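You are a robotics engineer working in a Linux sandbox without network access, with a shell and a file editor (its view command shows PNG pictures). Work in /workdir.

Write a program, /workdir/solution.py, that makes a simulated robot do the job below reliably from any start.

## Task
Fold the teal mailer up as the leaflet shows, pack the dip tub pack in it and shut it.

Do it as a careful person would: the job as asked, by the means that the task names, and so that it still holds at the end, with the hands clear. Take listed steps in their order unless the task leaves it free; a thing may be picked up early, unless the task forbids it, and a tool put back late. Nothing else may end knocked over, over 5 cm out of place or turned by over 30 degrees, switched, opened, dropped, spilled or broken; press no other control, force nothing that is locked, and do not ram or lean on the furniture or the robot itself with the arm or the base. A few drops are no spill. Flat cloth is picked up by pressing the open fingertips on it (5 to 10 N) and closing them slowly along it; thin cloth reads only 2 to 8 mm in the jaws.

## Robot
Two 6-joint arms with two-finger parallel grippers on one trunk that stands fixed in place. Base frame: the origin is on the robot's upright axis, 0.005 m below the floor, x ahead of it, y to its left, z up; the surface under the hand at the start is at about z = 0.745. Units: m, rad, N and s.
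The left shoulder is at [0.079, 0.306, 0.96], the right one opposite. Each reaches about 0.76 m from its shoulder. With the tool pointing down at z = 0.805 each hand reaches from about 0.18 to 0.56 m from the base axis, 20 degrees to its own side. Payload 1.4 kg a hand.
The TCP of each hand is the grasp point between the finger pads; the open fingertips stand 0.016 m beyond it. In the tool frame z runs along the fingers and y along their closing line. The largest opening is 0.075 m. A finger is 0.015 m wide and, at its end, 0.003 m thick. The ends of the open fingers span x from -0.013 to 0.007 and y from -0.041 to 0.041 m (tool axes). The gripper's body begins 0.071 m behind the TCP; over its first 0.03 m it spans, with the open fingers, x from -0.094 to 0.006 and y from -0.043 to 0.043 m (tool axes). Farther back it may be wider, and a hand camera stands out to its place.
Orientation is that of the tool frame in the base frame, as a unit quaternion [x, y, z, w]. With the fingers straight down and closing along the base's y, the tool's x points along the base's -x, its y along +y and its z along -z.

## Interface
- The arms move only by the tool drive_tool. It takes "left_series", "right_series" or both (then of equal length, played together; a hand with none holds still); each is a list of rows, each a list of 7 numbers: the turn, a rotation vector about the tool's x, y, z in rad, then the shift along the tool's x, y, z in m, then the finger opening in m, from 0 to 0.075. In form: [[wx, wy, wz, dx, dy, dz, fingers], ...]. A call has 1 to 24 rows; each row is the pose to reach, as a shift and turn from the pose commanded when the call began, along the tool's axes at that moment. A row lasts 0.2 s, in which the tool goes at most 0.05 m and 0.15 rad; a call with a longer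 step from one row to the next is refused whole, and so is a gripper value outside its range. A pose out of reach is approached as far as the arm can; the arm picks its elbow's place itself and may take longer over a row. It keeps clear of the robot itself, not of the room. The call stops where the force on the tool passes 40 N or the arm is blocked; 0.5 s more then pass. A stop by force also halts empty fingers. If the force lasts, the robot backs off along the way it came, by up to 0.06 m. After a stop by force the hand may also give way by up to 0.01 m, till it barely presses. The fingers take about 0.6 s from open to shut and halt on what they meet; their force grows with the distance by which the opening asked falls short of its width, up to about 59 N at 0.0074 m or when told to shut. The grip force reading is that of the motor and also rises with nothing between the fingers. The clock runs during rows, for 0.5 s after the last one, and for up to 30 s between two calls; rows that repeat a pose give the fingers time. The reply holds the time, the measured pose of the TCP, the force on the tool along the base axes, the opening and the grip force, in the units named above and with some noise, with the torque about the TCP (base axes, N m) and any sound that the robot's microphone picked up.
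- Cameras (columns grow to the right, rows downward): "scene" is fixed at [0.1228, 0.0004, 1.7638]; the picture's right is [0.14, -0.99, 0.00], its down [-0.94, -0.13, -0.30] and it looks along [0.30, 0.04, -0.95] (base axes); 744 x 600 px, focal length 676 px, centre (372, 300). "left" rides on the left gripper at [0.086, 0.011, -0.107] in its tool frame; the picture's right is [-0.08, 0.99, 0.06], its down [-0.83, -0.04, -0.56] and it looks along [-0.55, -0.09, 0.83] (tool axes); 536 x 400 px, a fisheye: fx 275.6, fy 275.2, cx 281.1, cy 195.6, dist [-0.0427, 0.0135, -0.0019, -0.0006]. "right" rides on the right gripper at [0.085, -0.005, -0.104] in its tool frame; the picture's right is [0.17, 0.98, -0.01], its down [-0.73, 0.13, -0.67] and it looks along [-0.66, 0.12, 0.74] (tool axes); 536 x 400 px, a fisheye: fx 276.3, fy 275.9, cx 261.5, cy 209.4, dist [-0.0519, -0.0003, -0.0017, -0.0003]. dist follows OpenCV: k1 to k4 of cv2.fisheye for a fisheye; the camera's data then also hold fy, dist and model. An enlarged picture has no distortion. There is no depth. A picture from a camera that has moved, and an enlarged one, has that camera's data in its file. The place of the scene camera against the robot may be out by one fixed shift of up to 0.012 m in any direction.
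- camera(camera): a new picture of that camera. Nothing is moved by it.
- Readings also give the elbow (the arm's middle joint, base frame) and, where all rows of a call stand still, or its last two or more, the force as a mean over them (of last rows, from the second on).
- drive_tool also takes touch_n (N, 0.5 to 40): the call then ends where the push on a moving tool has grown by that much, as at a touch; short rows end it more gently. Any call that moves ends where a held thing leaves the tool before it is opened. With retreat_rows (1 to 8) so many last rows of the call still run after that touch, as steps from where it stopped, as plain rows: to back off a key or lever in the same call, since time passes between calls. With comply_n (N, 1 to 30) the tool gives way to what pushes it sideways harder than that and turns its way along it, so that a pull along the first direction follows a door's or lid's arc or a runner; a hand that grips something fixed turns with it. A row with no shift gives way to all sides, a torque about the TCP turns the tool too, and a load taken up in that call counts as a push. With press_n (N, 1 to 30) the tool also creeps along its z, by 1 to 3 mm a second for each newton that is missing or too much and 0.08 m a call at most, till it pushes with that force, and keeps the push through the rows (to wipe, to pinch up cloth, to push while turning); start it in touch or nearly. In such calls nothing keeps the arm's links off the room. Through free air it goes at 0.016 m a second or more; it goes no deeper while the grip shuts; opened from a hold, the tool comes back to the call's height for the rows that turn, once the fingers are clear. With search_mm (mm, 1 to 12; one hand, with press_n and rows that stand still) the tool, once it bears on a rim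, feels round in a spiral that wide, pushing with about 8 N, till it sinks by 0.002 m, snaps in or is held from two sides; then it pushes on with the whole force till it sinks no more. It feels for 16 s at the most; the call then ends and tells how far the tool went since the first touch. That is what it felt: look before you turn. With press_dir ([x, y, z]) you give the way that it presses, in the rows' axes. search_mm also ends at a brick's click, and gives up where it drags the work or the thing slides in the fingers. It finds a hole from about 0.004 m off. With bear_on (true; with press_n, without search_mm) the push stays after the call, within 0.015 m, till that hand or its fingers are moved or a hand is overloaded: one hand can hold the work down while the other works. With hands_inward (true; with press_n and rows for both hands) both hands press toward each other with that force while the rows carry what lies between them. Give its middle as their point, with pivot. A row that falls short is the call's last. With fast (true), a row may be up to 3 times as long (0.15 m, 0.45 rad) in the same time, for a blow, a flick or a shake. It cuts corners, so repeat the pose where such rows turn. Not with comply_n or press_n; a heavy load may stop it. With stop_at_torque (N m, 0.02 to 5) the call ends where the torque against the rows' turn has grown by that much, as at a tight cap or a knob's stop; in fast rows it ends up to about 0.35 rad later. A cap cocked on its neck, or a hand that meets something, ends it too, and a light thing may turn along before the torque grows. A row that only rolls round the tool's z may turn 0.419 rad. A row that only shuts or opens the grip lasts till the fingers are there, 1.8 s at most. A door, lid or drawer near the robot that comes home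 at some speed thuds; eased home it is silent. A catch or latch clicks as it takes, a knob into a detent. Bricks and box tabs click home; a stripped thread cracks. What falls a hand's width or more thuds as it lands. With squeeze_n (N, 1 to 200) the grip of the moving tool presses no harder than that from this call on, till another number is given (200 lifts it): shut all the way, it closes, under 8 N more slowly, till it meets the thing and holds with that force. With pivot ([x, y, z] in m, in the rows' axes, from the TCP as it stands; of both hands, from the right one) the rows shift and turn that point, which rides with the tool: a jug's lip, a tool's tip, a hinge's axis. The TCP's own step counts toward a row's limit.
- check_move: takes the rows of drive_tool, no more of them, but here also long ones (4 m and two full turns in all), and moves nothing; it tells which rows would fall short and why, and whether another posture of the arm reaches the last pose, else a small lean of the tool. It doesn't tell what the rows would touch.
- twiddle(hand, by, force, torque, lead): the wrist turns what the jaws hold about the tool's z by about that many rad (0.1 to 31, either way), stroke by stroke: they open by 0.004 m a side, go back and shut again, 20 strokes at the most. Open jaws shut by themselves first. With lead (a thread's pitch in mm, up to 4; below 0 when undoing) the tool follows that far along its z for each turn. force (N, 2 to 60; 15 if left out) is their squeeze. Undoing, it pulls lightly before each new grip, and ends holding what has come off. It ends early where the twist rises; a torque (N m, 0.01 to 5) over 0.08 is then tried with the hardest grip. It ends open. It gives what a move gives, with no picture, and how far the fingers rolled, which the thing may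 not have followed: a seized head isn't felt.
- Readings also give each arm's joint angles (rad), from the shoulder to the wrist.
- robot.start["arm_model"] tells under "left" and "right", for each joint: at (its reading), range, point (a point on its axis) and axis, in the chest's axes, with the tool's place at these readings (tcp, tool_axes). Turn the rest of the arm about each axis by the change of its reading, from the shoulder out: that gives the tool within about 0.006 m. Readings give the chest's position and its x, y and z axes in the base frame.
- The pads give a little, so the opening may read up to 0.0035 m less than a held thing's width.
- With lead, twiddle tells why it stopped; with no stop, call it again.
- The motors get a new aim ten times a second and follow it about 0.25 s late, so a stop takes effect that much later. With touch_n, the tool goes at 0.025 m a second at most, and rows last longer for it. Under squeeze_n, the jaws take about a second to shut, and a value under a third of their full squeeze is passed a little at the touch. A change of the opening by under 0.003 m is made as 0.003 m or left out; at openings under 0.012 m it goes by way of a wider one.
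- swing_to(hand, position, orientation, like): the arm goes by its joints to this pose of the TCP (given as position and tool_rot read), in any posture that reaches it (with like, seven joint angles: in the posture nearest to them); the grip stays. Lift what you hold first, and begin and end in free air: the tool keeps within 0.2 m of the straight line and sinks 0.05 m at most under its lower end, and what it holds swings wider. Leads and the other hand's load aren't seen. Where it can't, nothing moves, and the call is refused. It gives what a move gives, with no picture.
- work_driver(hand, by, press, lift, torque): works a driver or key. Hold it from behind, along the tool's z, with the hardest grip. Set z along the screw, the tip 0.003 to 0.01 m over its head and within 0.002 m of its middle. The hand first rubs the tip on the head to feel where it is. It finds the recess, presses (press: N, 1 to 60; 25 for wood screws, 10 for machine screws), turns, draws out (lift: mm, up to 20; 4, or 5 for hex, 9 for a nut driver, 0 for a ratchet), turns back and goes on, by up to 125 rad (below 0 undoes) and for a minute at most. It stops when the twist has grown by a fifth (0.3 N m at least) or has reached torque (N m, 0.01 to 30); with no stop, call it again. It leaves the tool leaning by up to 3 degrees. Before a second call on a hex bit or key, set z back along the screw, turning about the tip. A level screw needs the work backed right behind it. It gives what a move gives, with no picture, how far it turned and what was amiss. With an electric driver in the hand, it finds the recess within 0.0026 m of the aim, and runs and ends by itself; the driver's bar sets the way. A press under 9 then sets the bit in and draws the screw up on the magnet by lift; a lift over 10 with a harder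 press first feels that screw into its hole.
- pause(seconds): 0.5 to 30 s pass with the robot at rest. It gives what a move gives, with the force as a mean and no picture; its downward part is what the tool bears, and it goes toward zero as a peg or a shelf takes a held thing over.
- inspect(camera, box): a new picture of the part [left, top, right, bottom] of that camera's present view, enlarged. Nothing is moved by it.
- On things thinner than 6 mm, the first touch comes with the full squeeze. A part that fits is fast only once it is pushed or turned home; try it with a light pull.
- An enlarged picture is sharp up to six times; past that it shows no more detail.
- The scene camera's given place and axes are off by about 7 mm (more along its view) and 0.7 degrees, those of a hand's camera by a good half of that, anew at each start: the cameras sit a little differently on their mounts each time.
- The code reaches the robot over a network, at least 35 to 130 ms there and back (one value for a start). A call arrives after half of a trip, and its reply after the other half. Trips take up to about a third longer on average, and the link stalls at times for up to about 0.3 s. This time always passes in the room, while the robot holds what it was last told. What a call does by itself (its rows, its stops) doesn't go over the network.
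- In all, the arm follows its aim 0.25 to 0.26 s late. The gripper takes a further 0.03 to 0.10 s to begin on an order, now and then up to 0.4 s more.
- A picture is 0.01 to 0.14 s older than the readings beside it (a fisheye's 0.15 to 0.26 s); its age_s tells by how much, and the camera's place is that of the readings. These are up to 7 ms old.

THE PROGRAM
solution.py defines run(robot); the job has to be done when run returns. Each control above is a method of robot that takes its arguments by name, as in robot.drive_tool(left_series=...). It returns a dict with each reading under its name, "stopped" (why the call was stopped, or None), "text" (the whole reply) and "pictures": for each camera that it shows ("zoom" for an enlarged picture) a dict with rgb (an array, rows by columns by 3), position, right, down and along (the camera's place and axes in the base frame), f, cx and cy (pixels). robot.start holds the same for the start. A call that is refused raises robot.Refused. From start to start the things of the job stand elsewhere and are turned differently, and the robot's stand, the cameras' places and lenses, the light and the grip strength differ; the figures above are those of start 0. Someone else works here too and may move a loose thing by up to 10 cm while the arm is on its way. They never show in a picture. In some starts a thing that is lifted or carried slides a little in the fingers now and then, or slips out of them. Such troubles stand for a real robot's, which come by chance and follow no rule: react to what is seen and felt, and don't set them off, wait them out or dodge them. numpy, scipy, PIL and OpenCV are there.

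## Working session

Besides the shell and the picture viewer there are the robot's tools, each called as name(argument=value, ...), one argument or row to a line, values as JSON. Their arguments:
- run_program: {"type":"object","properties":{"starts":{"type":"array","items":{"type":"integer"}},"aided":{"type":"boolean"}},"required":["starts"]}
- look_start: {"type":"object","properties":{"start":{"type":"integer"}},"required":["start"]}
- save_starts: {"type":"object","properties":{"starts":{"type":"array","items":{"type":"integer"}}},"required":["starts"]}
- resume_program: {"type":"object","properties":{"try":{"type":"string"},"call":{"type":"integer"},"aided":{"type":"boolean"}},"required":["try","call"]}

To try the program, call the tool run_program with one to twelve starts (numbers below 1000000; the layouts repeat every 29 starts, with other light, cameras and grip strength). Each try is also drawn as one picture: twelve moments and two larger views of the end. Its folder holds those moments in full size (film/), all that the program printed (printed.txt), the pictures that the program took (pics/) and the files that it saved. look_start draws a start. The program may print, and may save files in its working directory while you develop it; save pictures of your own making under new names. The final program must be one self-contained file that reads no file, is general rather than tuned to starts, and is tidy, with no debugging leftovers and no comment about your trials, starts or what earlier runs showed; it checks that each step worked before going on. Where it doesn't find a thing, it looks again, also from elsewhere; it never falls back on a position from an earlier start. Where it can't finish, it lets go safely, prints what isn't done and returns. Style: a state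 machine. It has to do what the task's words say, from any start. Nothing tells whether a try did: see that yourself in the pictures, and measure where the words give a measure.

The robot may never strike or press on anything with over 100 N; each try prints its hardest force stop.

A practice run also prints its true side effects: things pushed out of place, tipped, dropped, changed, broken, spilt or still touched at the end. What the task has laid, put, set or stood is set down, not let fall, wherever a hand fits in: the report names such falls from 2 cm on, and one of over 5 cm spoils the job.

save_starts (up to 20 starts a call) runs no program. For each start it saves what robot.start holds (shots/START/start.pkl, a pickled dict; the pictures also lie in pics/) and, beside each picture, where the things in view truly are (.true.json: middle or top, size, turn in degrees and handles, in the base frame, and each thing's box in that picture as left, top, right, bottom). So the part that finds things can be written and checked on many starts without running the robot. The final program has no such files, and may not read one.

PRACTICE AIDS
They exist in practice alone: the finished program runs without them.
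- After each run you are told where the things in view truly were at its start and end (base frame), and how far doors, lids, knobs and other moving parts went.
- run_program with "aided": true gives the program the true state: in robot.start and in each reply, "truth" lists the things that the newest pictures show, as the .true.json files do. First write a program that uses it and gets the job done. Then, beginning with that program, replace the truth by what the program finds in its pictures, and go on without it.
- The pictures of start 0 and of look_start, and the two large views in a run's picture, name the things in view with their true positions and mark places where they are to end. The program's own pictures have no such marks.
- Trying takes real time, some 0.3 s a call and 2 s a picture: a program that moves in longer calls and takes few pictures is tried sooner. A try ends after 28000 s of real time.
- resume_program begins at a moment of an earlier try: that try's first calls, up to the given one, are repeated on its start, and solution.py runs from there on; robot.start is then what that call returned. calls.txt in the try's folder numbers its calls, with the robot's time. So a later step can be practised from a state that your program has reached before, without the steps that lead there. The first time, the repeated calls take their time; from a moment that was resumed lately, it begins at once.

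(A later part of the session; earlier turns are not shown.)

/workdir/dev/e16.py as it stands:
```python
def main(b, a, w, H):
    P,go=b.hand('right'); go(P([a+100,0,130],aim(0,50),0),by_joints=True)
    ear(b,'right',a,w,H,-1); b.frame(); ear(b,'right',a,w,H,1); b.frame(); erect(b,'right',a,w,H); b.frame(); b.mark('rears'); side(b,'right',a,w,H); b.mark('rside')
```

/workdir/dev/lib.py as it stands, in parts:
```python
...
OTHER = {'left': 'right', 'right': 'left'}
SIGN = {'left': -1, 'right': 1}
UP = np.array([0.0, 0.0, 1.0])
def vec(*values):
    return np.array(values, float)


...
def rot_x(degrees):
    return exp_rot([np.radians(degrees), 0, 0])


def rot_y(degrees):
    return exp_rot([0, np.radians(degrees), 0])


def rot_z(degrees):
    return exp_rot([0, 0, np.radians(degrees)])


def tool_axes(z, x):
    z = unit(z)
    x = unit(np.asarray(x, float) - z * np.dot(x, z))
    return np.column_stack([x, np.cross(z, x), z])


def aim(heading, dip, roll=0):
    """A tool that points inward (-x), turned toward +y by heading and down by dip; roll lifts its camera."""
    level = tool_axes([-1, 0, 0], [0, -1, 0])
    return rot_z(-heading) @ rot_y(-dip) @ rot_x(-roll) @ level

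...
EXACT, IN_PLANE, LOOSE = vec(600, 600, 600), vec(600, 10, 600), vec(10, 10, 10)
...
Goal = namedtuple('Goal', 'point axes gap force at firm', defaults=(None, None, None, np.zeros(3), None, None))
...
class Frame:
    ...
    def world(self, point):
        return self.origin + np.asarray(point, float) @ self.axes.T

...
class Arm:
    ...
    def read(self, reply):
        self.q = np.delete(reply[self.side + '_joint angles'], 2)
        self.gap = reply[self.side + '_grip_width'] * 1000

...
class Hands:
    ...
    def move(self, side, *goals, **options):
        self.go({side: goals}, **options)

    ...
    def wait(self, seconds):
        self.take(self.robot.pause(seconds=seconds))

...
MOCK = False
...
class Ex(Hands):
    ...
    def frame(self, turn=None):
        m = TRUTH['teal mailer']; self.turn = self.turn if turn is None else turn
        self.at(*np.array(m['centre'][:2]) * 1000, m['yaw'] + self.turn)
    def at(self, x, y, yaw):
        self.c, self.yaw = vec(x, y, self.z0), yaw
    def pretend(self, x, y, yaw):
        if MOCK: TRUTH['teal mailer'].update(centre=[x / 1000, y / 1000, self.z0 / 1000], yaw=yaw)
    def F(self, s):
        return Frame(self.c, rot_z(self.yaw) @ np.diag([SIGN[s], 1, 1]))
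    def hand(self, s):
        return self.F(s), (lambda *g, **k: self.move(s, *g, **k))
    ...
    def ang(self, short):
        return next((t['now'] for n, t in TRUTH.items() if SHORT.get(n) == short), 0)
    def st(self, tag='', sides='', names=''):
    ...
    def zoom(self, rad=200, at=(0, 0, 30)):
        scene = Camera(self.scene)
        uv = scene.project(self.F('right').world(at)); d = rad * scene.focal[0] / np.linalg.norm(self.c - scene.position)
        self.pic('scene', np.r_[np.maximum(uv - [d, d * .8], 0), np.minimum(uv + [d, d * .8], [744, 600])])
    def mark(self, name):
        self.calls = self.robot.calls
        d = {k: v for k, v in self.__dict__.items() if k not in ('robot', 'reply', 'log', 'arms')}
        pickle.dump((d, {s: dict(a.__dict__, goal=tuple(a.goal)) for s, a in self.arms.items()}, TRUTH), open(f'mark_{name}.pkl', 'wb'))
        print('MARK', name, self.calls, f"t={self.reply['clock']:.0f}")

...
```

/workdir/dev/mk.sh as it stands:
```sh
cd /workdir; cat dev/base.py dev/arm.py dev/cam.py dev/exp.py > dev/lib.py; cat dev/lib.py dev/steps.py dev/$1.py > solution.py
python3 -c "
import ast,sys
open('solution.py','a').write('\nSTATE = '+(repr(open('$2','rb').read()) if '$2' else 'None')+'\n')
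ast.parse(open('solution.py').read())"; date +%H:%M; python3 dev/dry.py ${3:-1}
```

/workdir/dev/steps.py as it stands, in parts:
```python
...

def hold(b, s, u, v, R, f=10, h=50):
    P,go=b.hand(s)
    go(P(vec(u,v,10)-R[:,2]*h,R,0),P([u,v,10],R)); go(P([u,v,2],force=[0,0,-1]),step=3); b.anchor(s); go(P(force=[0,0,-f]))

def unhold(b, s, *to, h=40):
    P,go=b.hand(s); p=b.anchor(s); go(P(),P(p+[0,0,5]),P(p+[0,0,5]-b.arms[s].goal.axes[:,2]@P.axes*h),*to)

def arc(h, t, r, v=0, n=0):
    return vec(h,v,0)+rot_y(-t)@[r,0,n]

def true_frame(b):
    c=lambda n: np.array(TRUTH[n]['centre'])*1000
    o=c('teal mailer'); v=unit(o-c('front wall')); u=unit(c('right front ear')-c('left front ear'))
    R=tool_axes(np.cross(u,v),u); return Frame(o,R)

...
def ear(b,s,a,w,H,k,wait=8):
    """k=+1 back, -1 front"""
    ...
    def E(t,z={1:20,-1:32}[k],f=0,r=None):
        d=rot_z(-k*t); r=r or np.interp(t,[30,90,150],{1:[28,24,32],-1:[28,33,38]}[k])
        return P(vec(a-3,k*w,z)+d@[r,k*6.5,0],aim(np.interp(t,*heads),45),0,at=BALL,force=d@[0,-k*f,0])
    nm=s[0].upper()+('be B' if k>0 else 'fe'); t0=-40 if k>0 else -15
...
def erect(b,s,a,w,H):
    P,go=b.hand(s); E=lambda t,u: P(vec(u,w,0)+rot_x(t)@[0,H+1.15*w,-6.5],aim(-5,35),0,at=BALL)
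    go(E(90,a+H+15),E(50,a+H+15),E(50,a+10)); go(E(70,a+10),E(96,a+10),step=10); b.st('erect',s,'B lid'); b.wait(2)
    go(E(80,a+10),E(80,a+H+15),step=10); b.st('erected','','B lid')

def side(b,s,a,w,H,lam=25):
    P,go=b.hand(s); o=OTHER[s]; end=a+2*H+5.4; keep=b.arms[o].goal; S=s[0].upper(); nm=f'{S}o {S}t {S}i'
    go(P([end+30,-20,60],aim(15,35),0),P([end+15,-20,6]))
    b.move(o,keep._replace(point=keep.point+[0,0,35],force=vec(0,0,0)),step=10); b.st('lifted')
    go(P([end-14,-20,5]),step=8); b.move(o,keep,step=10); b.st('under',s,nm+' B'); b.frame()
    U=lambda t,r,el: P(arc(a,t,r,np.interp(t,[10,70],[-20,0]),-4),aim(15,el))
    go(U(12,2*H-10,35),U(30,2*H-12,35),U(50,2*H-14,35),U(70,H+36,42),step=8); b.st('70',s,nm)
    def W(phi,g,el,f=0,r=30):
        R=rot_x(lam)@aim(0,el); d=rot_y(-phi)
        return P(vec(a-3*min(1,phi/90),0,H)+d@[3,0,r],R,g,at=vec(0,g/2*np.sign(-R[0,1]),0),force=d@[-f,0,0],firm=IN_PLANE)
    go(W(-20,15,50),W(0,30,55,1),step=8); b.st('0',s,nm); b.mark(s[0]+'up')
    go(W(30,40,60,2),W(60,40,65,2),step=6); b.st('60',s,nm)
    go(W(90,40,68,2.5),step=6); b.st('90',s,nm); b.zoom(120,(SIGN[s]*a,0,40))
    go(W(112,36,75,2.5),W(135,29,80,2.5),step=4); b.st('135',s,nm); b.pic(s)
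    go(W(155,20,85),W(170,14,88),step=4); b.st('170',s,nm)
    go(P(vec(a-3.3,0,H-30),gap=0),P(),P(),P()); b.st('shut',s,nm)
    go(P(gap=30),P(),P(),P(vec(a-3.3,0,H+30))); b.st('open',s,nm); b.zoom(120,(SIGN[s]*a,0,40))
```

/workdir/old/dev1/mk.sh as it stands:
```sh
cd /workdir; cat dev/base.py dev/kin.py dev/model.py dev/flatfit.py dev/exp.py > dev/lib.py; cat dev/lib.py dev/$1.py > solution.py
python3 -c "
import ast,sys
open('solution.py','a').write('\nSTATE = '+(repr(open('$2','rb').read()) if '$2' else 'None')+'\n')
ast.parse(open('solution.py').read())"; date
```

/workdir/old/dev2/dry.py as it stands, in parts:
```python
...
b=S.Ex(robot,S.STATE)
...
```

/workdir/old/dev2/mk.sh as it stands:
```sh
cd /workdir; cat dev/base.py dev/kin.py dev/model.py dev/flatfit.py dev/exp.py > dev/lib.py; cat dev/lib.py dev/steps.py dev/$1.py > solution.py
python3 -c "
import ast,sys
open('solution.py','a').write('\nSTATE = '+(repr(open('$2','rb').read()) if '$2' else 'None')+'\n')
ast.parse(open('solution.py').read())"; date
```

View /workdir/view/a.jpg

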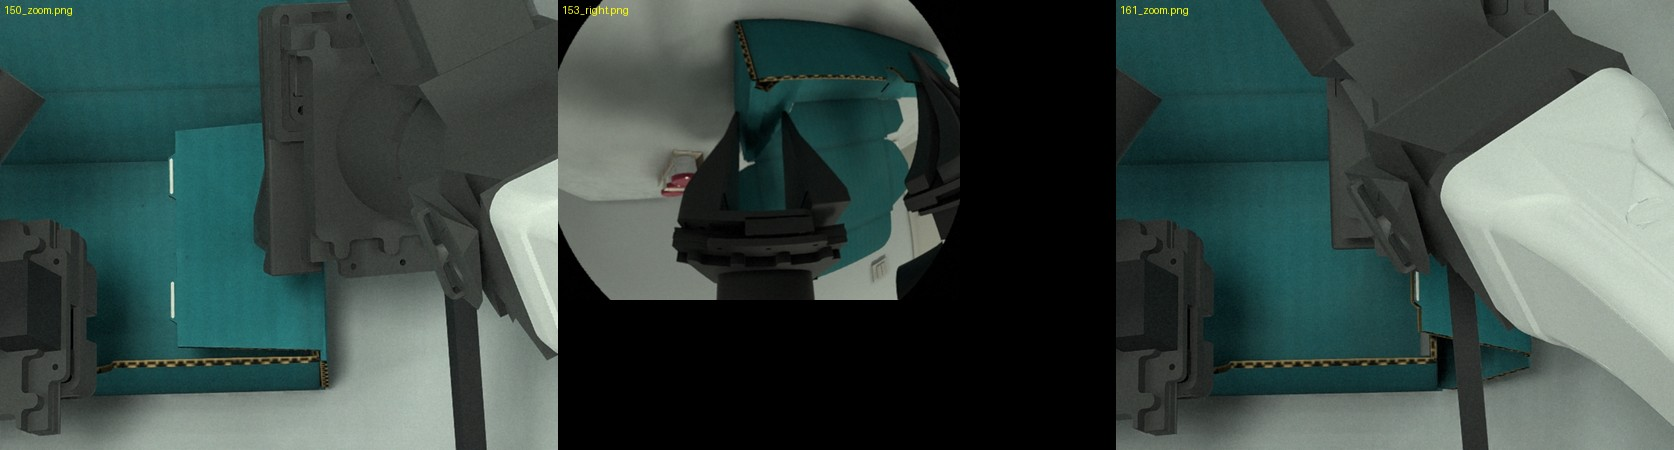

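```bash
cd /workdir && python3 - <<'E'
s=open('dev/steps.py').read()
s=s.replace("force=d@[0,-k*f,0])","force=d@[.4*f*(k<0),-k*f*(1.4 if k<0 else 1),0])")
i=s.index('def side(')
s=s[:i]+'''def down(lam): return tool_axes(rot_y(lam)@-UP,[1,0,0])

def hold_lid(b,s,a,w,H,f=5,u=45,to=89):
    P,go=b.hand(s); top=2*H+2*w-9; B=70 if MOCK else b.ang('B')
    G=lambda t,d,g=None,f=0: P(vec(u,w,0)+rot_x(t-90)@(vec(0,0,top)+down(20)[:,2]*d),rot_x(t-90)@down(20),g,force=[0,0,-f],firm=IN_PLANE)
    go(G(B,-30,70),by_joints=True); go(G(B,68),step=15); go(G(B,68,0),P(),P()); b.st('lid',s)
    go(G(to,68,f=1),G(to,68,f=f),step=10); b.st('lid held',s,'B lid')

def let_go(b,s,h=100,g=40):
    arm=b.arms[s]; b.move(s,Goal(),Goal(gap=g),Goal(),Goal(arm.goal.point-arm.goal.axes[:,2]*h,arm.goal.axes))

def hold_front(b,s,a,w,H,u=55,near=False):
    P,go=b.hand(s); F=85 if MOCK else b.ang('F')
    G=lambda t,d,g=None,f=0: P(vec(u,-w,0)+rot_x(90-t)@(vec(0,0,18)-down(20)[:,2]*d),rot_x(90-t)@down(20),g,force=[0,0,-f],firm=IN_PLANE)
    if not near: go(G(F,70,40),by_joints=True)
    go(G(F,0,40),step=15); go(G(F,0,0),P(),P()); go(G(88,0,f=4)); b.st('front held',s,'F')

def overfold_front(b,s,a,w,H,u=50):
    P,go=b.hand(s)
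    def G(t,r,g,f=0):
        R=down(20); d=rot_x(90-t)
        return P(vec(u,-w,0)+d@[0,-1.5,r],R,g,at=vec(0,-g/2*np.sign(R[1,1]),0),force=d@[0,f,0],firm=IN_PLANE)
    go(P(),P(gap=30),P()); go(G(75,H-14,36)); b.st('ready',s,'F')
    go(G(100,H-14,36,1),G(120,H-14,36,2),G(142,H-14,36,3),step=6); b.st('140',s,'F'); go(G(150,H-14,36,4),step=6); b.st('150',s,'F'); b.wait(10)
    go(G(120,H-14,36),G(100,H-14,36),G(70,H-14,36),step=10); b.st('rest','','F')

def get_under(b,s,a,w,H,v=-20):
    P,go=b.hand(s); o=OTHER[s]; end=a+2*H+5.4; keep=b.arms[o].goal; S=s[0].upper(); nm=f'{S}o {S}t {S}i'
    go(P([end+30,v,60],aim(15,35),0),P([end+15,v,6]))
    b.move(o,keep._replace(point=keep.point+[0,0,35],force=vec(0,0,0)),step=10); b.st('lifted')
    go(P([end-14,v,5]),step=8); b.move(o,keep,step=10); b.st('under',s,nm+' B F'); b.frame()

def side(b,s,a,w,H,lam=25,v=-20):
    P,go=b.hand(s); S=s[0].upper(); nm=f'{S}o {S}t {S}i'
    U=lambda t,r,el: P(arc(a,t,r,np.interp(t,[10,70],[v,0]),-4),aim(15,el))
    go(U(12,2*H-10,35),U(30,2*H-12,35),U(50,2*H-14,35),U(70,H+36,42),step=8); b.st('70',s,nm)
    def W(phi,g,el,f=0,r=30):
        R=rot_x(lam)@aim(0,el); d=rot_y(-phi)
        return P(vec(a-3*min(1,phi/90),0,H)+d@[3,0,r],R,g,at=vec(0,g/2*np.sign(-R[0,1]),0),force=d@[-f,0,0],firm=IN_PLANE)
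    go(W(-20,15,50),W(0,30,55,1),step=8); b.st('0',s,nm); b.mark(s[0]+'up')
    go(W(30,40,60,2),W(60,40,65,2),step=6); b.st('60',s,nm)
    go(W(90,40,68,2.5),step=6); b.st('90',s,nm)
    go(W(112,36,75,2.5),W(135,29,80,2.5),step=4); b.st('135',s,nm)
    go(W(155,20,85),W(170,14,88),step=4); b.st('170',s,nm)
    go(P(vec(a-3.3,0,H-30),gap=0),P(),P(),P()); b.st('shut',s,nm)
    go(P(gap=30),P(),P(),P(vec(a-3.3,0,H+30))); b.st('open',s,nm); b.zoom(120,(SIGN[s]*a,0,40))
'''
open('dev/steps.py','w').write(s)
open('dev/e16.py','w').write('''def main(b, a, w, H):
    d=a,w,H; P,go=b.hand('right'); go(P([a+100,60,260],down(20),0),by_joints=True)
    hold_lid(b,'right',*d,to=80); b.frame(); overfold_front(b,'left',*d); b.frame(); hold_front(b,'left',*d,near=True); let_go(b,'right'); b.frame(); b.mark('over')
    P,go=b.hand('right'); go(P([a+120,40,220])); go(P([a+100,0,130],aim(0,50),0),by_joints=True)
    ear(b,'right',*d,-1); b.frame(); ear(b,'right',*d,1); b.frame(); b.mark('rears')
    let_go(b,'left',230); hold_lid(b,'left',*d); b.frame(); b.mark('llid')
    get_under(b,'right',*d,v=10); side(b,'right',*d,lam=35,v=10); b.mark('rside')
''')
E
sh dev/mk.sh e16 runs/043_start1/mark_front.pkl
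```

```text
08:41
  dev r [0 -46 0] [0.2 1.1 0.4 1.4 0.4 -1.0] hold_lid: go(G(B,-30,70),by_joints=True); go(G(B,68),step=15); go(G(B,
  dev r [8 -5 -1] [0.4 0.8 0.7 1.4 1.1 -1.0] let_go: arm=b.arms[s]; b.move(s,Goal(),Goal(gap=g),Goal(),Goal(arm.g
  dev l [0 -52 0] [0.2 1.1 0.5 1.4 0.3 -1.1] hold_lid: go(G(B,-30,70),by_joints=True); go(G(B,68),step=15); go(G(B,
dry ok
```

resume_program(
  try="043_start1",
  call=79,
  aided=true,
)

```text
start 1: the program ran to its end; ended at 137 s after 19 calls; force stops 0; side effects: tub mailer front is still touched; tub mailer lid is still touched; tub mailer flap is still touched; picture: runs/047_start1/film.png
truly, at the start (base frame, m): teal mailer middle [0.304, 0.076, 0.737], turned -93.0 degrees; dip tub pack middle [0.604, -0.197, 0.756], turned 151.0 degrees; teal mailer inside top [0.308, 0.076, 0.738], turned -93.0 degrees; teal mailer left outer wall middle [0.311, 0.199, 0.737], turned to -0.0 degrees (shut 90.0, open 0.0); teal mailer left front ear middle [0.234, 0.195, 0.737], turned to -0.0 degrees (shut 90.0, open 0.0); teal mailer left wall top middle [0.313, 0.229, 0.737], turned to 0.0 degrees (shut 90.0, open 0.0); teal mailer left back ear middle [0.387, 0.187, 0.737], turned to 0.0 degrees (shut 90.0, open 0.0); teal mailer left inner wall middle [0.314, 0.259, 0.737], turned to 0.0 degrees (shut 90.0, open 0.0); teal mailer front wall middle [0.227, 0.08, 0.737], turned to -0.0 degrees (shut 90.0, open 0.0); teal mailer back wall middle [0.382, 0.072, 0.737], turned to -0.0 degrees (shut 90.0, open 0.0); teal mailer left lid wing middle [0.465, 0.171, 0.737], turned to 0.0 degrees (shut 90.0, open 0.0); teal mailer lid middle [0.459, 0.068, 0.737], turned to -0.0 degrees (shut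 90.0, open 0.0); teal mailer right outer wall middle [0.298, -0.047, 0.737], turned to -0.0 degrees (shut 90.0, open 0.0); teal mailer right front ear middle [0.221, -0.035, 0.737], turned to -0.0 degrees (shut 90.0, open 0.0); teal mailer right back ear middle [0.375, -0.043, 0.737], turned to 0.0 degrees (shut 90.0, open 0.0); teal mailer right wall top middle [0.296, -0.077, 0.737], turned to 0.0 degrees (shut 90.0, open 0.0)
truly, at the end (base frame, m): teal mailer middle [0.403, 0.005, 0.745], turned -90.0 degrees; dip tub pack middle [0.604, -0.197, 0.756], turned 151.0 degrees; teal mailer inside top [0.407, 0.005, 0.746], turned -90.0 degrees; teal mailer tuck flap middle [0.487, 0.007, 0.912], turned to -0.0 degrees (shut 90.0, open 0.0); teal mailer lid middle [0.474, 0.006, 0.84], turned to 1.4 degrees (shut 90.0, open 0.0); teal mailer front wall middle [0.346, 0.006, 0.777], turned to 67.6 degrees (shut 90.0, open 0.0); teal mailer left front ear middle [0.347, 0.121, 0.774], turned to 0.0 degrees (shut 90.0, open 0.0); teal mailer right lid wing middle [0.473, -0.098, 0.842], turned to 0.3 degrees (shut 90.0, open 0.0); teal mailer left outer wall middle [0.405, 0.128, 0.744], turned to 2.2 degrees (shut 90.0, open 0.0); teal mailer left wall top middle [0.405, 0.158, 0.744], turned to 0.4 degrees (shut 90.0, open 0.0); teal mailer back wall middle [0.46, 0.005, 0.765], turned to 85.4 degrees (shut 90.0, open 0.0); teal mailer left back ear middle [0.46, 0.12, 0.762], turned to 0.1 degrees (shut 90.0, open 0.0); teal mailer left lid wing middle [0.474, 0.11, 0.839], turned to 0.8 degrees (shut 90.0, open 0.0); teal mailer left inner wall middle [0.405, 0.188, 0.745], turned to 0.2 degrees (shut 90.0, open 0.0); teal mailer right back ear middle [0.458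, -0.11, 0.766], turned to -0.0 degrees (shut 90.0, open 0.0); teal mailer right front ear middle [0.345, -0.109, 0.777], turned to 0.0 degrees (shut 90.0, open 0.0)
truly, parts that move: teal mailer left outer wall turns from 90 (shut) to 0 (open) degrees: -0 at the start, -0 to 2.2 on the way, 2.2 at the end; teal mailer left front ear turns from 90 (shut) to 0 (open) degrees: -0 at the start, -0 to -0 on the way, 0 at the end; teal mailer left wall top turns from 90 (shut) to 0 (open) degrees: 0 at the start, 0 to 0.4 on the way, 0.4 at the end; teal mailer left back ear turns from 90 (shut) to 0 (open) degrees: 0 at the start, 0 to 0.1 on the way, 0.1 at the end; teal mailer left inner wall turns from 90 (shut) to 0 (open) degrees: 0 at the start, 0 to 0.2 on the way, 0.2 at the end; teal mailer front wall turns from 90 (shut) to 0 (open) degrees: -0 at the start, -0 to 89.6 on the way, 67.6 at the end; teal mailer back wall turns from 90 (shut) to 0 (open) degrees: -0 at the start, -0 to 85.4 on the way, 85.4 at the end; teal mailer left lid wing turns from 90 (shut) to 0 (open) degrees: 0 at the start, 0 to 0.8 on the way, 0.8 at the end
lid r[21 100 130] e[-1 1 2] F[0 0 0] g2.3 m[5 2 0]-90 
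lid held r[23 80 137] e[1 5 2] F[-1 -1 -8] g2.3 m[4 4 1]-89/1 B=80 lid=0 
ready l[54 -67 36] e[4 -4 -2] F[0 0 1] g36.4 m[-2 -1 8]-90/7 B=85 F=68 Lo=2 
  CHECK 0 left h(row 3: the arm would meet the other arm; short by 0.007 m and 0.0 rad; no clear
  CHECK 8 left h(row 3: the arm would meet the other arm; short by 0.007 m and 0.0 rad; no clear
  CHECK 16 left h(row 3: the arm would meet the other arm; short by 0.007 m and 0.0 rad; no clear
  CHECK 28 left h(row 3: the arm would meet the other arm; short by 0.007 m and 0.0 rad; no clear
ERR Trouble('the robot is in its own way') overfold_front go(G(100,H-14,36,1),G(120,H-14,36,2),G(142,H-14,36,3),step=6); b.st('140',s,'F'); go(G(150
err l[54 -67 36] e[4 -4 -2] F[0 0 1] g36.4 r[21 74 137] e[1 3 2] F[0 -1 -8] g2.3 m[-2 -1 8]-90/7
```

```bash
cd /workdir && python3 - <<'E'
s=open('dev/steps.py').read()
i=s.index('def overfold_front('); j=s.index('def get_under(')
s=s[:i]+'''def overfold_front(b,s,a,w,H,u=50):
    P,go=b.hand(s); R=rot_x(-20)@down(10)
    G=lambda g,z=2,f=0: P([u,62-w,z],R,g,at=vec(0,g/2*np.sign(R[1,1]),0),force=[0,0,-f],firm=IN_PLANE)
    go(P(),P(gap=20),P()); go(G(75,12),step=10); go(G(75,2,1),G(75,2,5),step=5); b.st('ready',s,'F')
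    go(*[G(g,2,6) for g in range(71,50,-4)]); b.st('50',s,'F'); go(*[G(g,2,6) for g in range(47,38,-4)]); b.st('39',s,'F'); go(*[G(g,2,6) for g in (35,31)]); b.st('31',s,'F'); b.wait(10)
    go(*[G(g,2,4) for g in range(35,76,10)],G(75,15)); b.st('rest','','F')

'''+s[j:]
s=s.replace("def hold_lid(b,s,a,w,H,f=5,u=45,to=89)","def hold_lid(b,s,a,w,H,f=2,u=65,to=89)")
open('dev/steps.py','w').write(s)
open('dev/e16.py','w').write('''def main(b, a, w, H):
    d=a,w,H
    b.frame(); overfold_front(b,'left',*d); b.frame(); hold_front(b,'left',*d,near=True); b.frame(); b.mark('over')
    P,go=b.hand('right'); go(P([a+100,0,130],aim(0,50),0),by_joints=True)
    ear(b,'right',*d,-1); b.frame(); ear(b,'right',*d,1); b.frame(); b.mark('rears')
    let_go(b,'left',230); hold_lid(b,'left',*d); b.frame(); b.mark('llid')
    get_under(b,'right',*d,v=10); side(b,'right',*d,lam=35,v=10); b.mark('rside')
''')
E
sh dev/mk.sh e16 runs/043_start1/mark_front.pkl
```

```text
08:46
  dev l [0 -56 0] [0.1 1.1 0.6 1.4 0.2 -1.2] hold_lid: go(G(B,-30,70),by_joints=True); go(G(B,68),step=15); go(G(B,
dry ok
```

resume_program(
  try="043_start1",
  call=79,
  aided=true,
)

```text
start 1: the program ran to its end; ended at 190 s after 43 calls; force stops 0; side effects: none; picture: runs/048_start1/film.png
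truly, at the start (base frame, m): teal mailer middle [0.304, 0.076, 0.737], turned -93.0 degrees; dip tub pack middle [0.604, -0.197, 0.756], turned 151.0 degrees; teal mailer inside top [0.308, 0.076, 0.738], turned -93.0 degrees; teal mailer left outer wall middle [0.311, 0.199, 0.737], turned to -0.0 degrees (shut 90.0, open 0.0); teal mailer left front ear middle [0.234, 0.195, 0.737], turned to -0.0 degrees (shut 90.0, open 0.0); teal mailer left wall top middle [0.313, 0.229, 0.737], turned to 0.0 degrees (shut 90.0, open 0.0); teal mailer left back ear middle [0.387, 0.187, 0.737], turned to 0.0 degrees (shut 90.0, open 0.0); teal mailer left inner wall middle [0.314, 0.259, 0.737], turned to 0.0 degrees (shut 90.0, open 0.0); teal mailer front wall middle [0.227, 0.08, 0.737], turned to -0.0 degrees (shut 90.0, open 0.0); teal mailer back wall middle [0.382, 0.072, 0.737], turned to -0.0 degrees (shut 90.0, open 0.0); teal mailer left lid wing middle [0.465, 0.171, 0.737], turned to 0.0 degrees (shut 90.0, open 0.0); teal mailer lid middle [0.459, 0.068, 0.737], turned to -0.0 degrees (shut 90.0, open 0.0); teal mailer right outer wall middle [0.298, -0.047, 0.737], turned to -0.0 degrees (shut 90.0, open 0.0); teal mailer right front ear middle [0.221, -0.035, 0.737], turned to -0.0 degrees (shut 90.0, open 0.0); teal mailer right back ear middle [0.375, -0.043, 0.737], turned to 0.0 degrees (shut 90.0, open 0.0); teal mailer right wall top middle [0.296, -0.077, 0.737], turned to 0.0 degrees (shut 90.0, open 0.0)
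truly, at the end (base frame, m): teal mailer middle [0.457, -0.011, 0.737], turned -97.0 degrees; dip tub pack middle [0.586, -0.144, 0.756], turned 152.0 degrees; teal mailer inside top [0.461, -0.011, 0.738], turned -97.0 degrees; teal mailer right front ear middle [0.402, -0.096, 0.77], turned to 92.5 degrees (shut 90.0, open 0.0); teal mailer right back ear middle [0.485, -0.107, 0.769], turned to 90.7 degrees (shut 90.0, open 0.0); teal mailer right wall top middle [0.438, -0.163, 0.737], turned to 0.4 degrees (shut 90.0, open 0.0); teal mailer right outer wall middle [0.441, -0.133, 0.737], turned to 0.1 degrees (shut 90.0, open 0.0); teal mailer right inner wall middle [0.434, -0.193, 0.737], turned to -0.4 degrees (shut 90.0, open 0.0); teal mailer right lid wing middle [0.532, -0.125, 0.834], turned to 0.3 degrees (shut 90.0, open 0.0); teal mailer front wall middle [0.393, -0.003, 0.76], turned to 60.8 degrees (shut 90.0, open 0.0); teal mailer back wall middle [0.518, -0.018, 0.762], turned to 68.6 degrees (shut 90.0, open 0.0); teal mailer lid middle [0.545, -0.022, 0.833], turned to 0.1 degrees (shut 90.0, open 0.0); teal mailer tuck flap middle [0.571, -0.025, 0.901], turned to 1.3 degrees (shut 90.0, open 0.0); teal mailer left lid wing middle [0.558, 0.081, 0.834], turned to 0.8 degrees (shut 90.0, open 0.0); teal mailer left front ear middle [0.409, 0.111, 0.759], turned to 0.0 degrees (shut 90.0, open 0.0); teal mailer left wall top middle [0.477, 0.142, 0.737], turned to 0.3 degrees (shut 90.0, open 0.0)
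truly, parts that move: teal mailer left outer wall turns from 90 (shut) to 0 (open) degrees: -0 at the start, -0 to 0.4 on the way, 0 at the end; teal mailer left front ear turns from 90 (shut) to 0 (open) degrees: -0 at the start, -0 to -0 on the way, 0 at the end; teal mailer left wall top turns from 90 (shut) to 0 (open) degrees: 0 at the start, 0 to 0.4 on the way, 0.3 at the end; teal mailer left back ear turns from 90 (shut) to 0 (open) degrees: 0 at the start, 0 to 0.1 on the way, 0.1 at the end; teal mailer left inner wall turns from 90 (shut) to 0 (open) degrees: 0 at the start, 0 to 0.2 on the way, 0.2 at the end; teal mailer front wall turns from 90 (shut) to 0 (open) degrees: -0 at the start, -0 to 89.6 on the way, 60.8 at the end; teal mailer back wall turns from 90 (shut) to 0 (open) degrees: -0 at the start, -0 to 78 on the way, 68.6 at the end; teal mailer left lid wing turns from 90 (shut) to 0 (open) degrees: 0 at the start, 0 to 0.8 on the way, 0.8 at the end
ready l[49 11 5] e[-1 1 3] F[0 0 -5] g74.7 m[6 29 0]-93 F=61 
50 l[49 4 5] e[-1 -7 3] F[0 1 -5] g50.8 m[7 32 0]-93 F=72 
39 l[48 1 5] e[-2 -10 3] F[0 2 -4] g38.6 m[7 36 0]-94 F=79 
31 l[48 -1 5] e[-2 -11 3] F[0 2 -5] g30.8 m[8 38 0]-94 F=85 
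rest m[7 44 0]-95 F=61 
front held l[50 -42 22] e[-5 10 4] F[1 -1 -3] g2.3 m[7 12 0]-95 F=85 
MARK over 100 t=142
pre r[123 -67 31] e[-2 0 -1] F[1 0 0] m[0 -1 0]-96 
90 r[100 -14 33] e[1 4 1] F[0 -1 0] m[-1 0 0]-95 Rfe=86 
150 r[59 -33 33] e[-2 -3 1] F[0 -1 1] m[-1 0 0]-96 Rfe=156 
rest m[-1 -1 0]-96 Rfe=92 
pre r[109 79 36] e[-5 1 16] F[0 0 -2] m[0 0 0]-96 
90 r[101 24 17] e[2 -3 -3] F[-2 1 -1] m[1 -3 0]-97 B=78 Rbe=86 
150 r[66 33 22] e[0 1 2] F[-1 1 0] m[1 -2 0]-96 B=69 Rbe=152 
rest m[1 -2 0]-96 B=69 Rbe=91 
MARK rears 120 t=186
ERR Trouble('the left hand cannot reach [597.  49. 950.] [ 0.13  1.39  0.24  0.81  0.05 -0.5 ] 22') hold_lid go(G(B,-30,70),by_joints=True); go(G(B,68),step=15); go(G(B,68,0),P(),P()); b.st('lid',s)
err l[139 -71 235] e[-1 -1 1] F[0 0 0] g40.3 r[133 -4 77] e[0 0 -1] F[0 0 1] m[-1 2 0]-97 F=61
```

```bash
cd /workdir && python3 - <<'E'
s=open('dev/steps.py').read()
i=s.index('def overfold_front('); j=s.index('def get_under(')
s=s[:i]+'''def front_wall(b,a,w,H,x=370,u=45):
    T=true_frame(b); o=T.world([0,w,0]); b.at(*(o-rot_z(b.yaw)@[0,w,0])[:2],b.yaw); P,go=b.hand('left'); R=down(15)
    def Q(t,th,f=0,g=0,up=0,psi=None,n=0,mid=False):
        return b.F('left')(vec(u,w,up)+rot_x(-th)@[0,-2*w,0]+rot_x(90-t)@[0,0,H-17],rot_x(90-(psi or t))@R,g,force=vec(0,0,-f)+rot_x(90-t)@[0,n,0],at=vec(0,0 if mid else -g/2*np.sign(R[1,1]),0),firm=EXACT)
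    go(Q(82,82,g=60,mid=True)); go(Q(82,82),P(),P(),P()); b.st('regrip','l')
    go(Q(80,80,up=20)); b.at(x,0,-90); go(Q(70,70,up=30),Q(55,55),step=15); b.st('placed','l')
    go(Q(58,40,1),Q(65,22,2),Q(75,5,2),Q(80,0,3),step=8); b.st('down','l')
    go(Q(95,0,4),Q(113,0,4),step=8); b.st('110','l'); b.frame(); b.pretend(x,0,-90); b.frame()
    go(*[Q(t,0,2,g,psi=p,n=2) for t,g,p in ((116,8,110),(122,14,106),(130,20,100))],step=4); b.st('130','l','F')
    go(*[Q(t,0,2,g,psi=p,n=2) for t,g,p in ((138,24,97),(146,26,95))],step=4); b.st('146','l','F'); b.wait(10)
    go(*[Q(t,0,0,g,psi=p) for t,g,p in ((125,30,90),(100,40,85),(60,40,82))],step=10); b.st('rest','','F')

'''+s[j:]
open('dev/steps.py','w').write(s)
s=open('dev/e16.py').read().replace("b.frame(); overfold_front(b,'left',*d);","front_wall(b,*d);")
open('dev/e16.py','w').write(s)
E
sh dev/mk.sh e16 runs/041_start1/mark_back.pkl
```

```text
08:49
  dev l [0 -44 0] [0.2 1.0 0.7 1.4 0.4 -1.2] hold_lid: go(G(B,-30,70),by_joints=True); go(G(B,68),step=15); go(G(B,
dry ok
```

resume_program(
  try="041_start1",
  call=63,
  aided=true,
)

```text
start 1: the program ran to its end; ended at 127 s after 23 calls; force stops 1, the hardest at 41 N; side effects: none; picture: runs/049_start1/film.png
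truly, at the start (base frame, m): teal mailer middle [0.304, 0.076, 0.737], turned -93.0 degrees; dip tub pack middle [0.604, -0.197, 0.756], turned 151.0 degrees; teal mailer inside top [0.308, 0.076, 0.738], turned -93.0 degrees; teal mailer left outer wall middle [0.311, 0.199, 0.737], turned to -0.0 degrees (shut 90.0, open 0.0); teal mailer left front ear middle [0.234, 0.195, 0.737], turned to -0.0 degrees (shut 90.0, open 0.0); teal mailer left wall top middle [0.313, 0.229, 0.737], turned to 0.0 degrees (shut 90.0, open 0.0); teal mailer left back ear middle [0.387, 0.187, 0.737], turned to 0.0 degrees (shut 90.0, open 0.0); teal mailer left inner wall middle [0.314, 0.259, 0.737], turned to 0.0 degrees (shut 90.0, open 0.0); teal mailer front wall middle [0.227, 0.08, 0.737], turned to -0.0 degrees (shut 90.0, open 0.0); teal mailer back wall middle [0.382, 0.072, 0.737], turned to -0.0 degrees (shut 90.0, open 0.0); teal mailer left lid wing middle [0.465, 0.171, 0.737], turned to 0.0 degrees (shut 90.0, open 0.0); teal mailer lid middle [0.459, 0.068, 0.737], turned to -0.0 degrees (shut 90.0, open 0.0); teal mailer right outer wall middle [0.298, -0.047, 0.737], turned to -0.0 degrees (shut 90.0, open 0.0); teal mailer right front ear middle [0.221, -0.035, 0.737], turned to -0.0 degrees (shut 90.0, open 0.0); teal mailer right back ear middle [0.375, -0.043, 0.737], turned to 0.0 degrees (shut 90.0, open 0.0); teal mailer right wall top middle [0.296, -0.077, 0.737], turned to 0.0 degrees (shut 90.0, open 0.0)
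truly, at the end (base frame, m): teal mailer middle [0.433, 0.0, 0.737], turned -87.0 degrees; dip tub pack middle [0.604, -0.197, 0.756], turned 151.0 degrees; teal mailer inside top [0.437, 0.0, 0.738], turned -87.0 degrees; teal mailer left front ear middle [0.358, 0.111, 0.755], turned to 0.0 degrees (shut 90.0, open 0.0); teal mailer front wall middle [0.364, -0.004, 0.756], turned to 45.2 degrees (shut 90.0, open 0.0); teal mailer left outer wall middle [0.427, 0.123, 0.737], turned to 0.5 degrees (shut 90.0, open 0.0); teal mailer left wall top middle [0.426, 0.153, 0.738], turned to 0.3 degrees (shut 90.0, open 0.0); teal mailer left inner wall middle [0.424, 0.183, 0.738], turned to 0.2 degrees (shut 90.0, open 0.0); teal mailer left back ear middle [0.488, 0.118, 0.761], turned to 0.0 degrees (shut 90.0, open 0.0); teal mailer back wall middle [0.494, 0.003, 0.762], turned to 68.8 degrees (shut 90.0, open 0.0); teal mailer right front ear middle [0.37, -0.119, 0.755], turned to 0.0 degrees (shut 90.0, open 0.0); teal mailer left lid wing middle [0.517, 0.108, 0.834], turned to 0.8 degrees (shut 90.0, open 0.0); teal mailer lid middle [0.522, 0.004, 0.833], turned to -0.5 degrees (shut 90.0, open 0.0); teal mailer right outer wall middle [0.44, -0.123, 0.737], turned to 0.2 degrees (shut 90.0, open 0.0); teal mailer right back ear middle [0.499, -0.112, 0.761], turned to 0.3 degrees (shut 90.0, open 0.0); teal mailer right wall top middle [0.441, -0.154, 0.737], turned to 0.3 degrees (shut 90.0, open 0.0)
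truly, parts that move: teal mailer left outer wall turns from 90 (shut) to 0 (open) degrees: -0 at the start, -0 to 0.5 on the way, 0.5 at the end; teal mailer left front ear turns from 90 (shut) to 0 (open) degrees: -0 at the start, -0 to -0 on the way, 0 at the end; teal mailer left wall top turns from 90 (shut) to 0 (open) degrees: 0 at the start, 0 to 0.4 on the way, 0.3 at the end; teal mailer left back ear turns from 90 (shut) to 0 (open) degrees: 0 at the start, 0 to 0 on the way, 0 at the end; teal mailer left inner wall turns from 90 (shut) to 0 (open) degrees: 0 at the start, 0 to 0.2 on the way, 0.2 at the end; teal mailer front wall turns from 90 (shut) to 0 (open) degrees: -0 at the start, -0 to 110 on the way, 45.2 at the end; teal mailer back wall turns from 90 (shut) to 0 (open) degrees: -0 at the start, -0 to 87 on the way, 68.8 at the end; teal mailer left lid wing turns from 90 (shut) to 0 (open) degrees: 0 at the start, 0 to 0.8 on the way, 0.8 at the end
regrip l[45 30 138] e[0 -1 0] F[0 0 0] g2.5 m[-1 46 51]-113/79 B=78 
placed l[43 -30 116] e[-2 -1 2] F[0 2 -2] g2.5 m[1 20 42]-91/55 B=69 F=0 
down l[44 -54 37] e[-1 3 1] F[0 0 -4] g2.6 m[1 6 0]-91 F=77 
110 l[43 -32 38] e[-2 5 4] F[0 0 -2] g2.5 m[2 7 0]-90 F=110 
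130 l[43 -12 27] e[-2 16 -1] F[0 -1 0] g10.8 m[-3 59 0]-89 F=80 
146 l[47 -14 19] e[2 6 -2] F[0 0 -1] g24.4 m[-5 69 0]-89 F=58 
rest m[-7 54 0]-86 F=48 
  >> stops so far 1, the hardest at 41 N
  >> stopped in row 2 (left hand) the force on the tool passed its limit at 41 N (the readings are from after the stop); the commanded pose is now the measured one
ERR Trouble('a move was stopped: stopped in row 2 (left hand): the force on the tool passed its limit at 41 N (the readings are from after the stop); the commanded pose is now the measured one') hold_front go(G(F,0,40),step=15); go(G(F,0,0),P(),P()); go(G(88,0,f=4)); b.st('front held',s,'F')
err l[59 -66 15] e[4 -3 1] F[-2 5 -6] g20.8 r[237 -66 250] e[3 2 0] F[-2 0 0] g50.0 m[5 2 0]-87 F=45
```

```bash
cd /workdir && python3 - <<'E'
s=open('dev/steps.py').read()
i=s.index('def front_wall('); j=s.index('def get_under(')
s=s[:i]+'''def front_wall(b,a,w,H,x=370,u=32):
    T=true_frame(b); o=T.world([0,w,0]); b.at(*(o-rot_z(b.yaw)@[0,w,0])[:2],b.yaw); P,go=b.hand('left'); R=down(30)
    def Q(t,th,f=0,g=0,up=0,psi=None,n=0,mid=False):
        return b.F('left')(vec(u,w,up)+rot_x(-th)@[0,-2*w,0]+rot_x(90-t)@[0,0,H-19],rot_x(90-(psi or t))@R,g,force=vec(0,0,-f)+rot_x(90-t)@[0,n,0],at=vec(0,0 if mid else -g/2*np.sign(R[1,1]),0),firm=EXACT)
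    go(Q(82,82,g=60,mid=True)); go(Q(82,82),P(),P(),P()); b.st('regrip','l')
    go(Q(80,80,up=20)); b.at(x,0,-90); go(Q(70,70,up=30),Q(55,55),step=15); b.st('placed','l')
    go(Q(58,40,1),Q(65,22,2),Q(75,5,2),Q(80,0,3),Q(95,0,3),step=8); b.st('down','l'); b.frame(); b.pretend(x,0,-90); b.frame(); b.mark('down')
    b.move('right',b.F('right')([110,15,120],down(35),25),by_joints=True); hold(b,'right',35,w-30,down(35),10,g=25); b.st('held','r')
    go(*[Q(t,0,0,g,psi=p,n=2) for t,g,p in ((97,15,95),(100,20,92),(115,24,90),(130,26,90))],step=5); b.st('130','l','F')
    go(*[Q(t,0,0,g,psi=p,n=3) for t,g,p in ((138,26,90),(148,26,90))],step=4); b.st('146','l','F'); b.wait(10)
    go(*[Q(t,0,0,g,psi=p) for t,g,p in ((125,30,90),(100,40,85),(60,40,82))],step=10); b.st('rest','','F')
    unhold(b,'right',h=130)

'''+s[j:]
s=s.replace("def hold(b, s, u, v, R, f=10, h=50):","def hold(b, s, u, v, R, f=10, h=50, g=0):").replace("go(P(vec(u,v,10)-R[:,2]*h,R,0),P([u,v,10],R))","go(P(vec(u,v,14)-R[:,2]*h,R,g),P([u,v,14],R))")
open('dev/steps.py','w').write(s)
E
sh dev/mk.sh e16 runs/041_start1/mark_back.pkl
```

```text
08:53
  dev l [0 -44 0] [0.2 1.0 0.7 1.4 0.4 -1.2] hold_lid: go(G(B,-30,70),by_joints=True); go(G(B,68),step=15); go(G(B,
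dry ok
```

resume_program(
  try="041_start1",
  call=63,
  aided=true,
)

```text
start 1: the program ran to its end; ended at 239 s after 90 calls; force stops 0; side effects: tub mailer lid is still touched; tub mailer flap is still touched; picture: runs/050_start1/film.png
truly, at the start (base frame, m): teal mailer middle [0.304, 0.076, 0.737], turned -93.0 degrees; dip tub pack middle [0.604, -0.197, 0.756], turned 151.0 degrees; teal mailer inside top [0.308, 0.076, 0.738], turned -93.0 degrees; teal mailer left outer wall middle [0.311, 0.199, 0.737], turned to -0.0 degrees (shut 90.0, open 0.0); teal mailer left front ear middle [0.234, 0.195, 0.737], turned to -0.0 degrees (shut 90.0, open 0.0); teal mailer left wall top middle [0.313, 0.229, 0.737], turned to 0.0 degrees (shut 90.0, open 0.0); teal mailer left back ear middle [0.387, 0.187, 0.737], turned to 0.0 degrees (shut 90.0, open 0.0); teal mailer left inner wall middle [0.314, 0.259, 0.737], turned to 0.0 degrees (shut 90.0, open 0.0); teal mailer front wall middle [0.227, 0.08, 0.737], turned to -0.0 degrees (shut 90.0, open 0.0); teal mailer back wall middle [0.382, 0.072, 0.737], turned to -0.0 degrees (shut 90.0, open 0.0); teal mailer left lid wing middle [0.465, 0.171, 0.737], turned to 0.0 degrees (shut 90.0, open 0.0); teal mailer lid middle [0.459, 0.068, 0.737], turned to -0.0 degrees (shut 90.0, open 0.0); teal mailer right outer wall middle [0.298, -0.047, 0.737], turned to -0.0 degrees (shut 90.0, open 0.0); teal mailer right front ear middle [0.221, -0.035, 0.737], turned to -0.0 degrees (shut 90.0, open 0.0); teal mailer right back ear middle [0.375, -0.043, 0.737], turned to 0.0 degrees (shut 90.0, open 0.0); teal mailer right wall top middle [0.296, -0.077, 0.737], turned to 0.0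 degrees (shut 90.0, open 0.0)
truly, at the end (base frame, m): teal mailer middle [0.394, 0.022, 0.764], turned -95.0 degrees; dip tub pack middle [0.604, -0.197, 0.756], turned 151.0 degrees; teal mailer inside top [0.397, 0.021, 0.765], turned -95.0 degrees; teal mailer left lid wing middle [0.459, 0.087, 0.892], turned to 0.7 degrees (shut 90.0, open 0.0); teal mailer tuck flap middle [0.448, -0.032, 0.933], turned to 0.6 degrees (shut 90.0, open 0.0); teal mailer lid middle [0.45, -0.012, 0.863], turned to 8.0 degrees (shut 90.0, open 0.0); teal mailer right lid wing middle [0.441, -0.112, 0.834], turned to -1.2 degrees (shut 90.0, open 0.0); teal mailer right front ear middle [0.336, -0.07, 0.771], turned to 93.8 degrees (shut 90.0, open 0.0); teal mailer right back ear middle [0.417, -0.076, 0.766], turned to 93.1 degrees (shut 90.0, open 0.0); teal mailer right outer wall middle [0.382, -0.097, 0.737], turned to 16.2 degrees (shut 90.0, open 0.0); teal mailer back wall middle [0.448, 0.01, 0.789], turned to 81.7 degrees (shut 90.0, open 0.0); teal mailer right wall top middle [0.379, -0.127, 0.737], turned to 1.1 degrees (shut 90.0, open 0.0); teal mailer front wall middle [0.326, 0.022, 0.784], turned to 53.7 degrees (shut 90.0, open 0.0); teal mailer left back ear middle [0.458, 0.12, 0.82], turned to 0.0 degrees (shut 90.0, open 0.0); teal mailer right inner wall middle [0.377, -0.157, 0.738], turned to 1.3 degrees (shut 90.0, open 0.0); teal mailer left outer wall middle [0.405, 0.14, 0.798], turned to 0.1 degrees (shut 90.0, open 0.0)
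truly, parts that move: teal mailer left outer wall turns from 90 (shut) to 0 (open) degrees: -0 at the start, -0 to 0.7 on the way, 0.1 at the end; teal mailer left front ear turns from 90 (shut) to 0 (open) degrees: -0 at the start, -0 to -0 on the way, 0 at the end; teal mailer left wall top turns from 90 (shut) to 0 (open) degrees: 0 at the start, 0 to 0.4 on the way, 0.4 at the end; teal mailer left back ear turns from 90 (shut) to 0 (open) degrees: 0 at the start, 0 to 0 on the way, 0 at the end; teal mailer left inner wall turns from 90 (shut) to 0 (open) degrees: 0 at the start, 0 to 0.2 on the way, 0.2 at the end; teal mailer front wall turns from 90 (shut) to 0 (open) degrees: -0 at the start, -0 to 92.8 on the way, 53.7 at the end; teal mailer back wall turns from 90 (shut) to 0 (open) degrees: -0 at the start, -0 to 87 on the way, 81.7 at the end; teal mailer left lid wing turns from 90 (shut) to 0 (open) degrees: 0 at the start, 0 to 0.7 on the way, 0.7 at the end
regrip l[31 31 136] e[-1 -1 0] F[0 0 0] g2.6 m[0 45 52]-112/80 B=79 
placed l[31 -29 114] e[-1 -2 1] F[-1 2 -1] g2.6 m[2 18 42]-91/55 B=69 F=0 
down l[28 -40 36] e[-4 9 1] F[2 -1 1] g2.6 m[4 11 0]-91 F=91 
MARK down 73 t=104
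held r[38 21 3] e[1 0 -1] F[0 0 -10] g26.0 m[0 -1 0]-91 
130 l[33 -43 30] e[1 -14 3] F[0 3 -3] g24.6 m[1 5 0]-93 F=93 
146 l[30 -37 28] e[-2 -16 9] F[-1 4 -8] g24.3 m[2 10 0]-94 F=93 
rest m[2 12 0]-94 F=54 
front held l[54 -43 19] e[-1 8 1] F[0 -2 -2] g2.1 m[2 9 0]-95 F=85 
MARK over 97 t=143
pre r[121 -66 32] e[-3 1 0] F[3 -1 3] m[-1 -1 0]-95 
90 r[100 -14 32] e[0 4 0] F[0 0 1] m[-2 0 0]-95 Rfe=87 
150 r[59 -34 32] e[-2 -4 0] F[1 -1 1] m[-2 -1 0]-95 Rfe=158 
rest m[-2 -1 0]-95 Rfe=94 
pre r[111 77 21] e[-3 -1 1] F[1 0 1] m[0 0 0]-95 
90 r[101 22 18] e[2 -5 -2] F[-1 1 0] m[1 -5 0]-96 B=77 Rbe=0 
150 r[65 34 22] e[-1 2 2] F[0 1 0] m[0 -4 0]-95 B=68 Rbe=0 
rest m[0 -3 0]-95 B=68 Rbe=0 
MARK rears 117 t=187
lid l[42 101 128] e[0 -2 1] F[0 0 0] g2.1 m[0 0 2]-95/1 B=70 F=54 
lid held l[20 54 162] e[-22 0 25] F[2 2 -11] g2.3 m[-4 -6 23]-97/14 B=83 lid=6 Ro=14 
MARK llid 128 t=213
lifted m[-24 0 36]-96/18 lid=4 Ri=2 
under r[195 9 6] e[0 -1 1] F[0 0 0] m[-24 -1 27]-96/17 B=82 F=54 lid=7 Ri=1 Ro=17 Rt=1 
70 r[130 -1 83] e[0 -1 0] F[0 0 0] m[0 0 27]-95/16 Ri=1 Ro=16 Rt=1 
0 r[94 0 86] e[-5 0 2] F[0 0 0] g30.1 m[0 0 27]-95/16 Ri=1 Ro=16 Rt=1 
MARK rup 140 t=227
60 r[69 -6 67] e[0 -6 -4] F[0 0 -1] g40.0 m[0 0 27]-95/16 Ri=1 Ro=16 Rt=1 
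90 r[68 -7 48] e[5 -7 -9] F[1 -1 1] g40.0 m[0 0 27]-95/16 Ri=1 Ro=16 Rt=1 
135 r[87 -9 22] e[17 -9 -13] F[0 0 0] g28.1 m[0 0 27]-95/16 Ri=1 Ro=16 Rt=1 
170 r[84 -1 24] e[-1 -1 0] F[0 0 0] g14.0 m[0 0 27]-95/16 Ri=1 Ro=16 Rt=1 
shut r[93 1 24] e[0 1 0] F[0 0 0] m[0 0 27]-95/16 Ri=1 Ro=16 Rt=1 
open r[90 5 88] e[-3 5 4] F[0 0 0] g29.8 m[0 0 27]-95/16 Ri=1 Ro=16 Rt=1 
  >> 5.10 times; it has an f, cx and cy of its own 
MARK rside 153 t=239
```

```bash
cd /workdir && python3 - <<'E'
s=open('dev/steps.py').read()
i=s.index('def front_wall('); j=s.index('def get_under(')
s=s[:i]+'''def front_wall(b,a,w,H,x=385,u=50):
    T=true_frame(b); o=T.world([0,w,0]); b.at(*(o-rot_z(b.yaw)@[0,w,0])[:2],b.yaw); P,go=b.hand('left'); R=down(20)
    def Q(t,th,f=0,g=0,up=0):
        return b.F('left')(vec(u,w,up)+rot_x(-th)@[0,-2*w,0]+rot_x(90-t)@[0,0,18],rot_x(90-t)@R,g,force=vec(0,0,-f),firm=EXACT)
    go(Q(82,82,g=60)); go(Q(82,82),P(),P(),P()); b.st('regrip','l','B')
    go(Q(80,80,up=20)); b.at(x,0,-90); go(Q(70,70,up=30),Q(55,55),step=15); b.st('placed','l')
    go(Q(58,40,1),Q(65,22,2),Q(75,5,2),Q(80,0,3),Q(95,0,3),Q(110,0,3),step=8); b.st('down','l'); b.wait(5); go(Q(90,0,3)); b.frame(); b.pretend(x,0,-90); b.frame(); b.mark('front')

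'''+s[j:]
open('dev/steps.py','w').write(s)
open('dev/e16.py','w').write('''def main(b, a, w, H):
    d=a,w,H; P,go=b.hand('left'); RL=aim(80,0,180); deep=vec(15,-w-H+82,0)
    def Q(t,f=0,psi=None,gap=None,at=None):
        return P([0,w,0]+rot_x(-t)@(deep-[0,w,0]),rot_x(-(psi or t))@RL,gap,force=[0,0,-f],at=at,firm=EXACT)
    low=lambda g: vec(0,g/2*np.sign(-RL[2,1]),0)
    go(Q(100,2,at=low(0)),*[Q(100,1.5,gap=g,at=low(g)) for g in range(5,76,5)],step=8); b.st('open','l')
    go(*[Q(t,2,100,at=low(75)) for t in (110,120,130,142)],step=8); b.st('140','l')
    go(Q(150,3,100,at=low(75)),step=8); b.st('150','l'); go(Q(157,4,100,at=low(75)),step=8); b.st('157','l'); b.wait(15); b.st('waited','l')
    go(*[Q(t,1,min(t,100),at=low(75)) for t in (145,130,115,100,85,75)],step=8); b.st('rest','l'); b.mark('back')
    front_wall(b,*d)
    P,go=b.hand('right'); go(P([a+100,0,130],aim(0,50),0),by_joints=True)
    ear(b,'right',*d,-1); b.frame(); ear(b,'right',*d,1); b.frame(); b.mark('rears')
    get_under(b,'right',*d); P,go=b.hand('right')
    U=lambda t,r: P(arc(a,t,r,-20,-4),aim(15,35))
    go(U(12,2*H-10),U(30,2*H-12),U(55,2*H-14),U(30,2*H-12),U(10,2*H-10),U(10,2*H+25),U(40,2*H+25),step=10); b.st('set','','Ro')
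    erect(b,'right',*d); go(U(40,2*H+25),U(10,2*H+25)); b.frame(); side(b,'right',*d); b.mark('rside')
''')
E
sh dev/mk.sh e16 runs/041_start1/mark_t100.pkl
```

```text
09:00
dry ok
```

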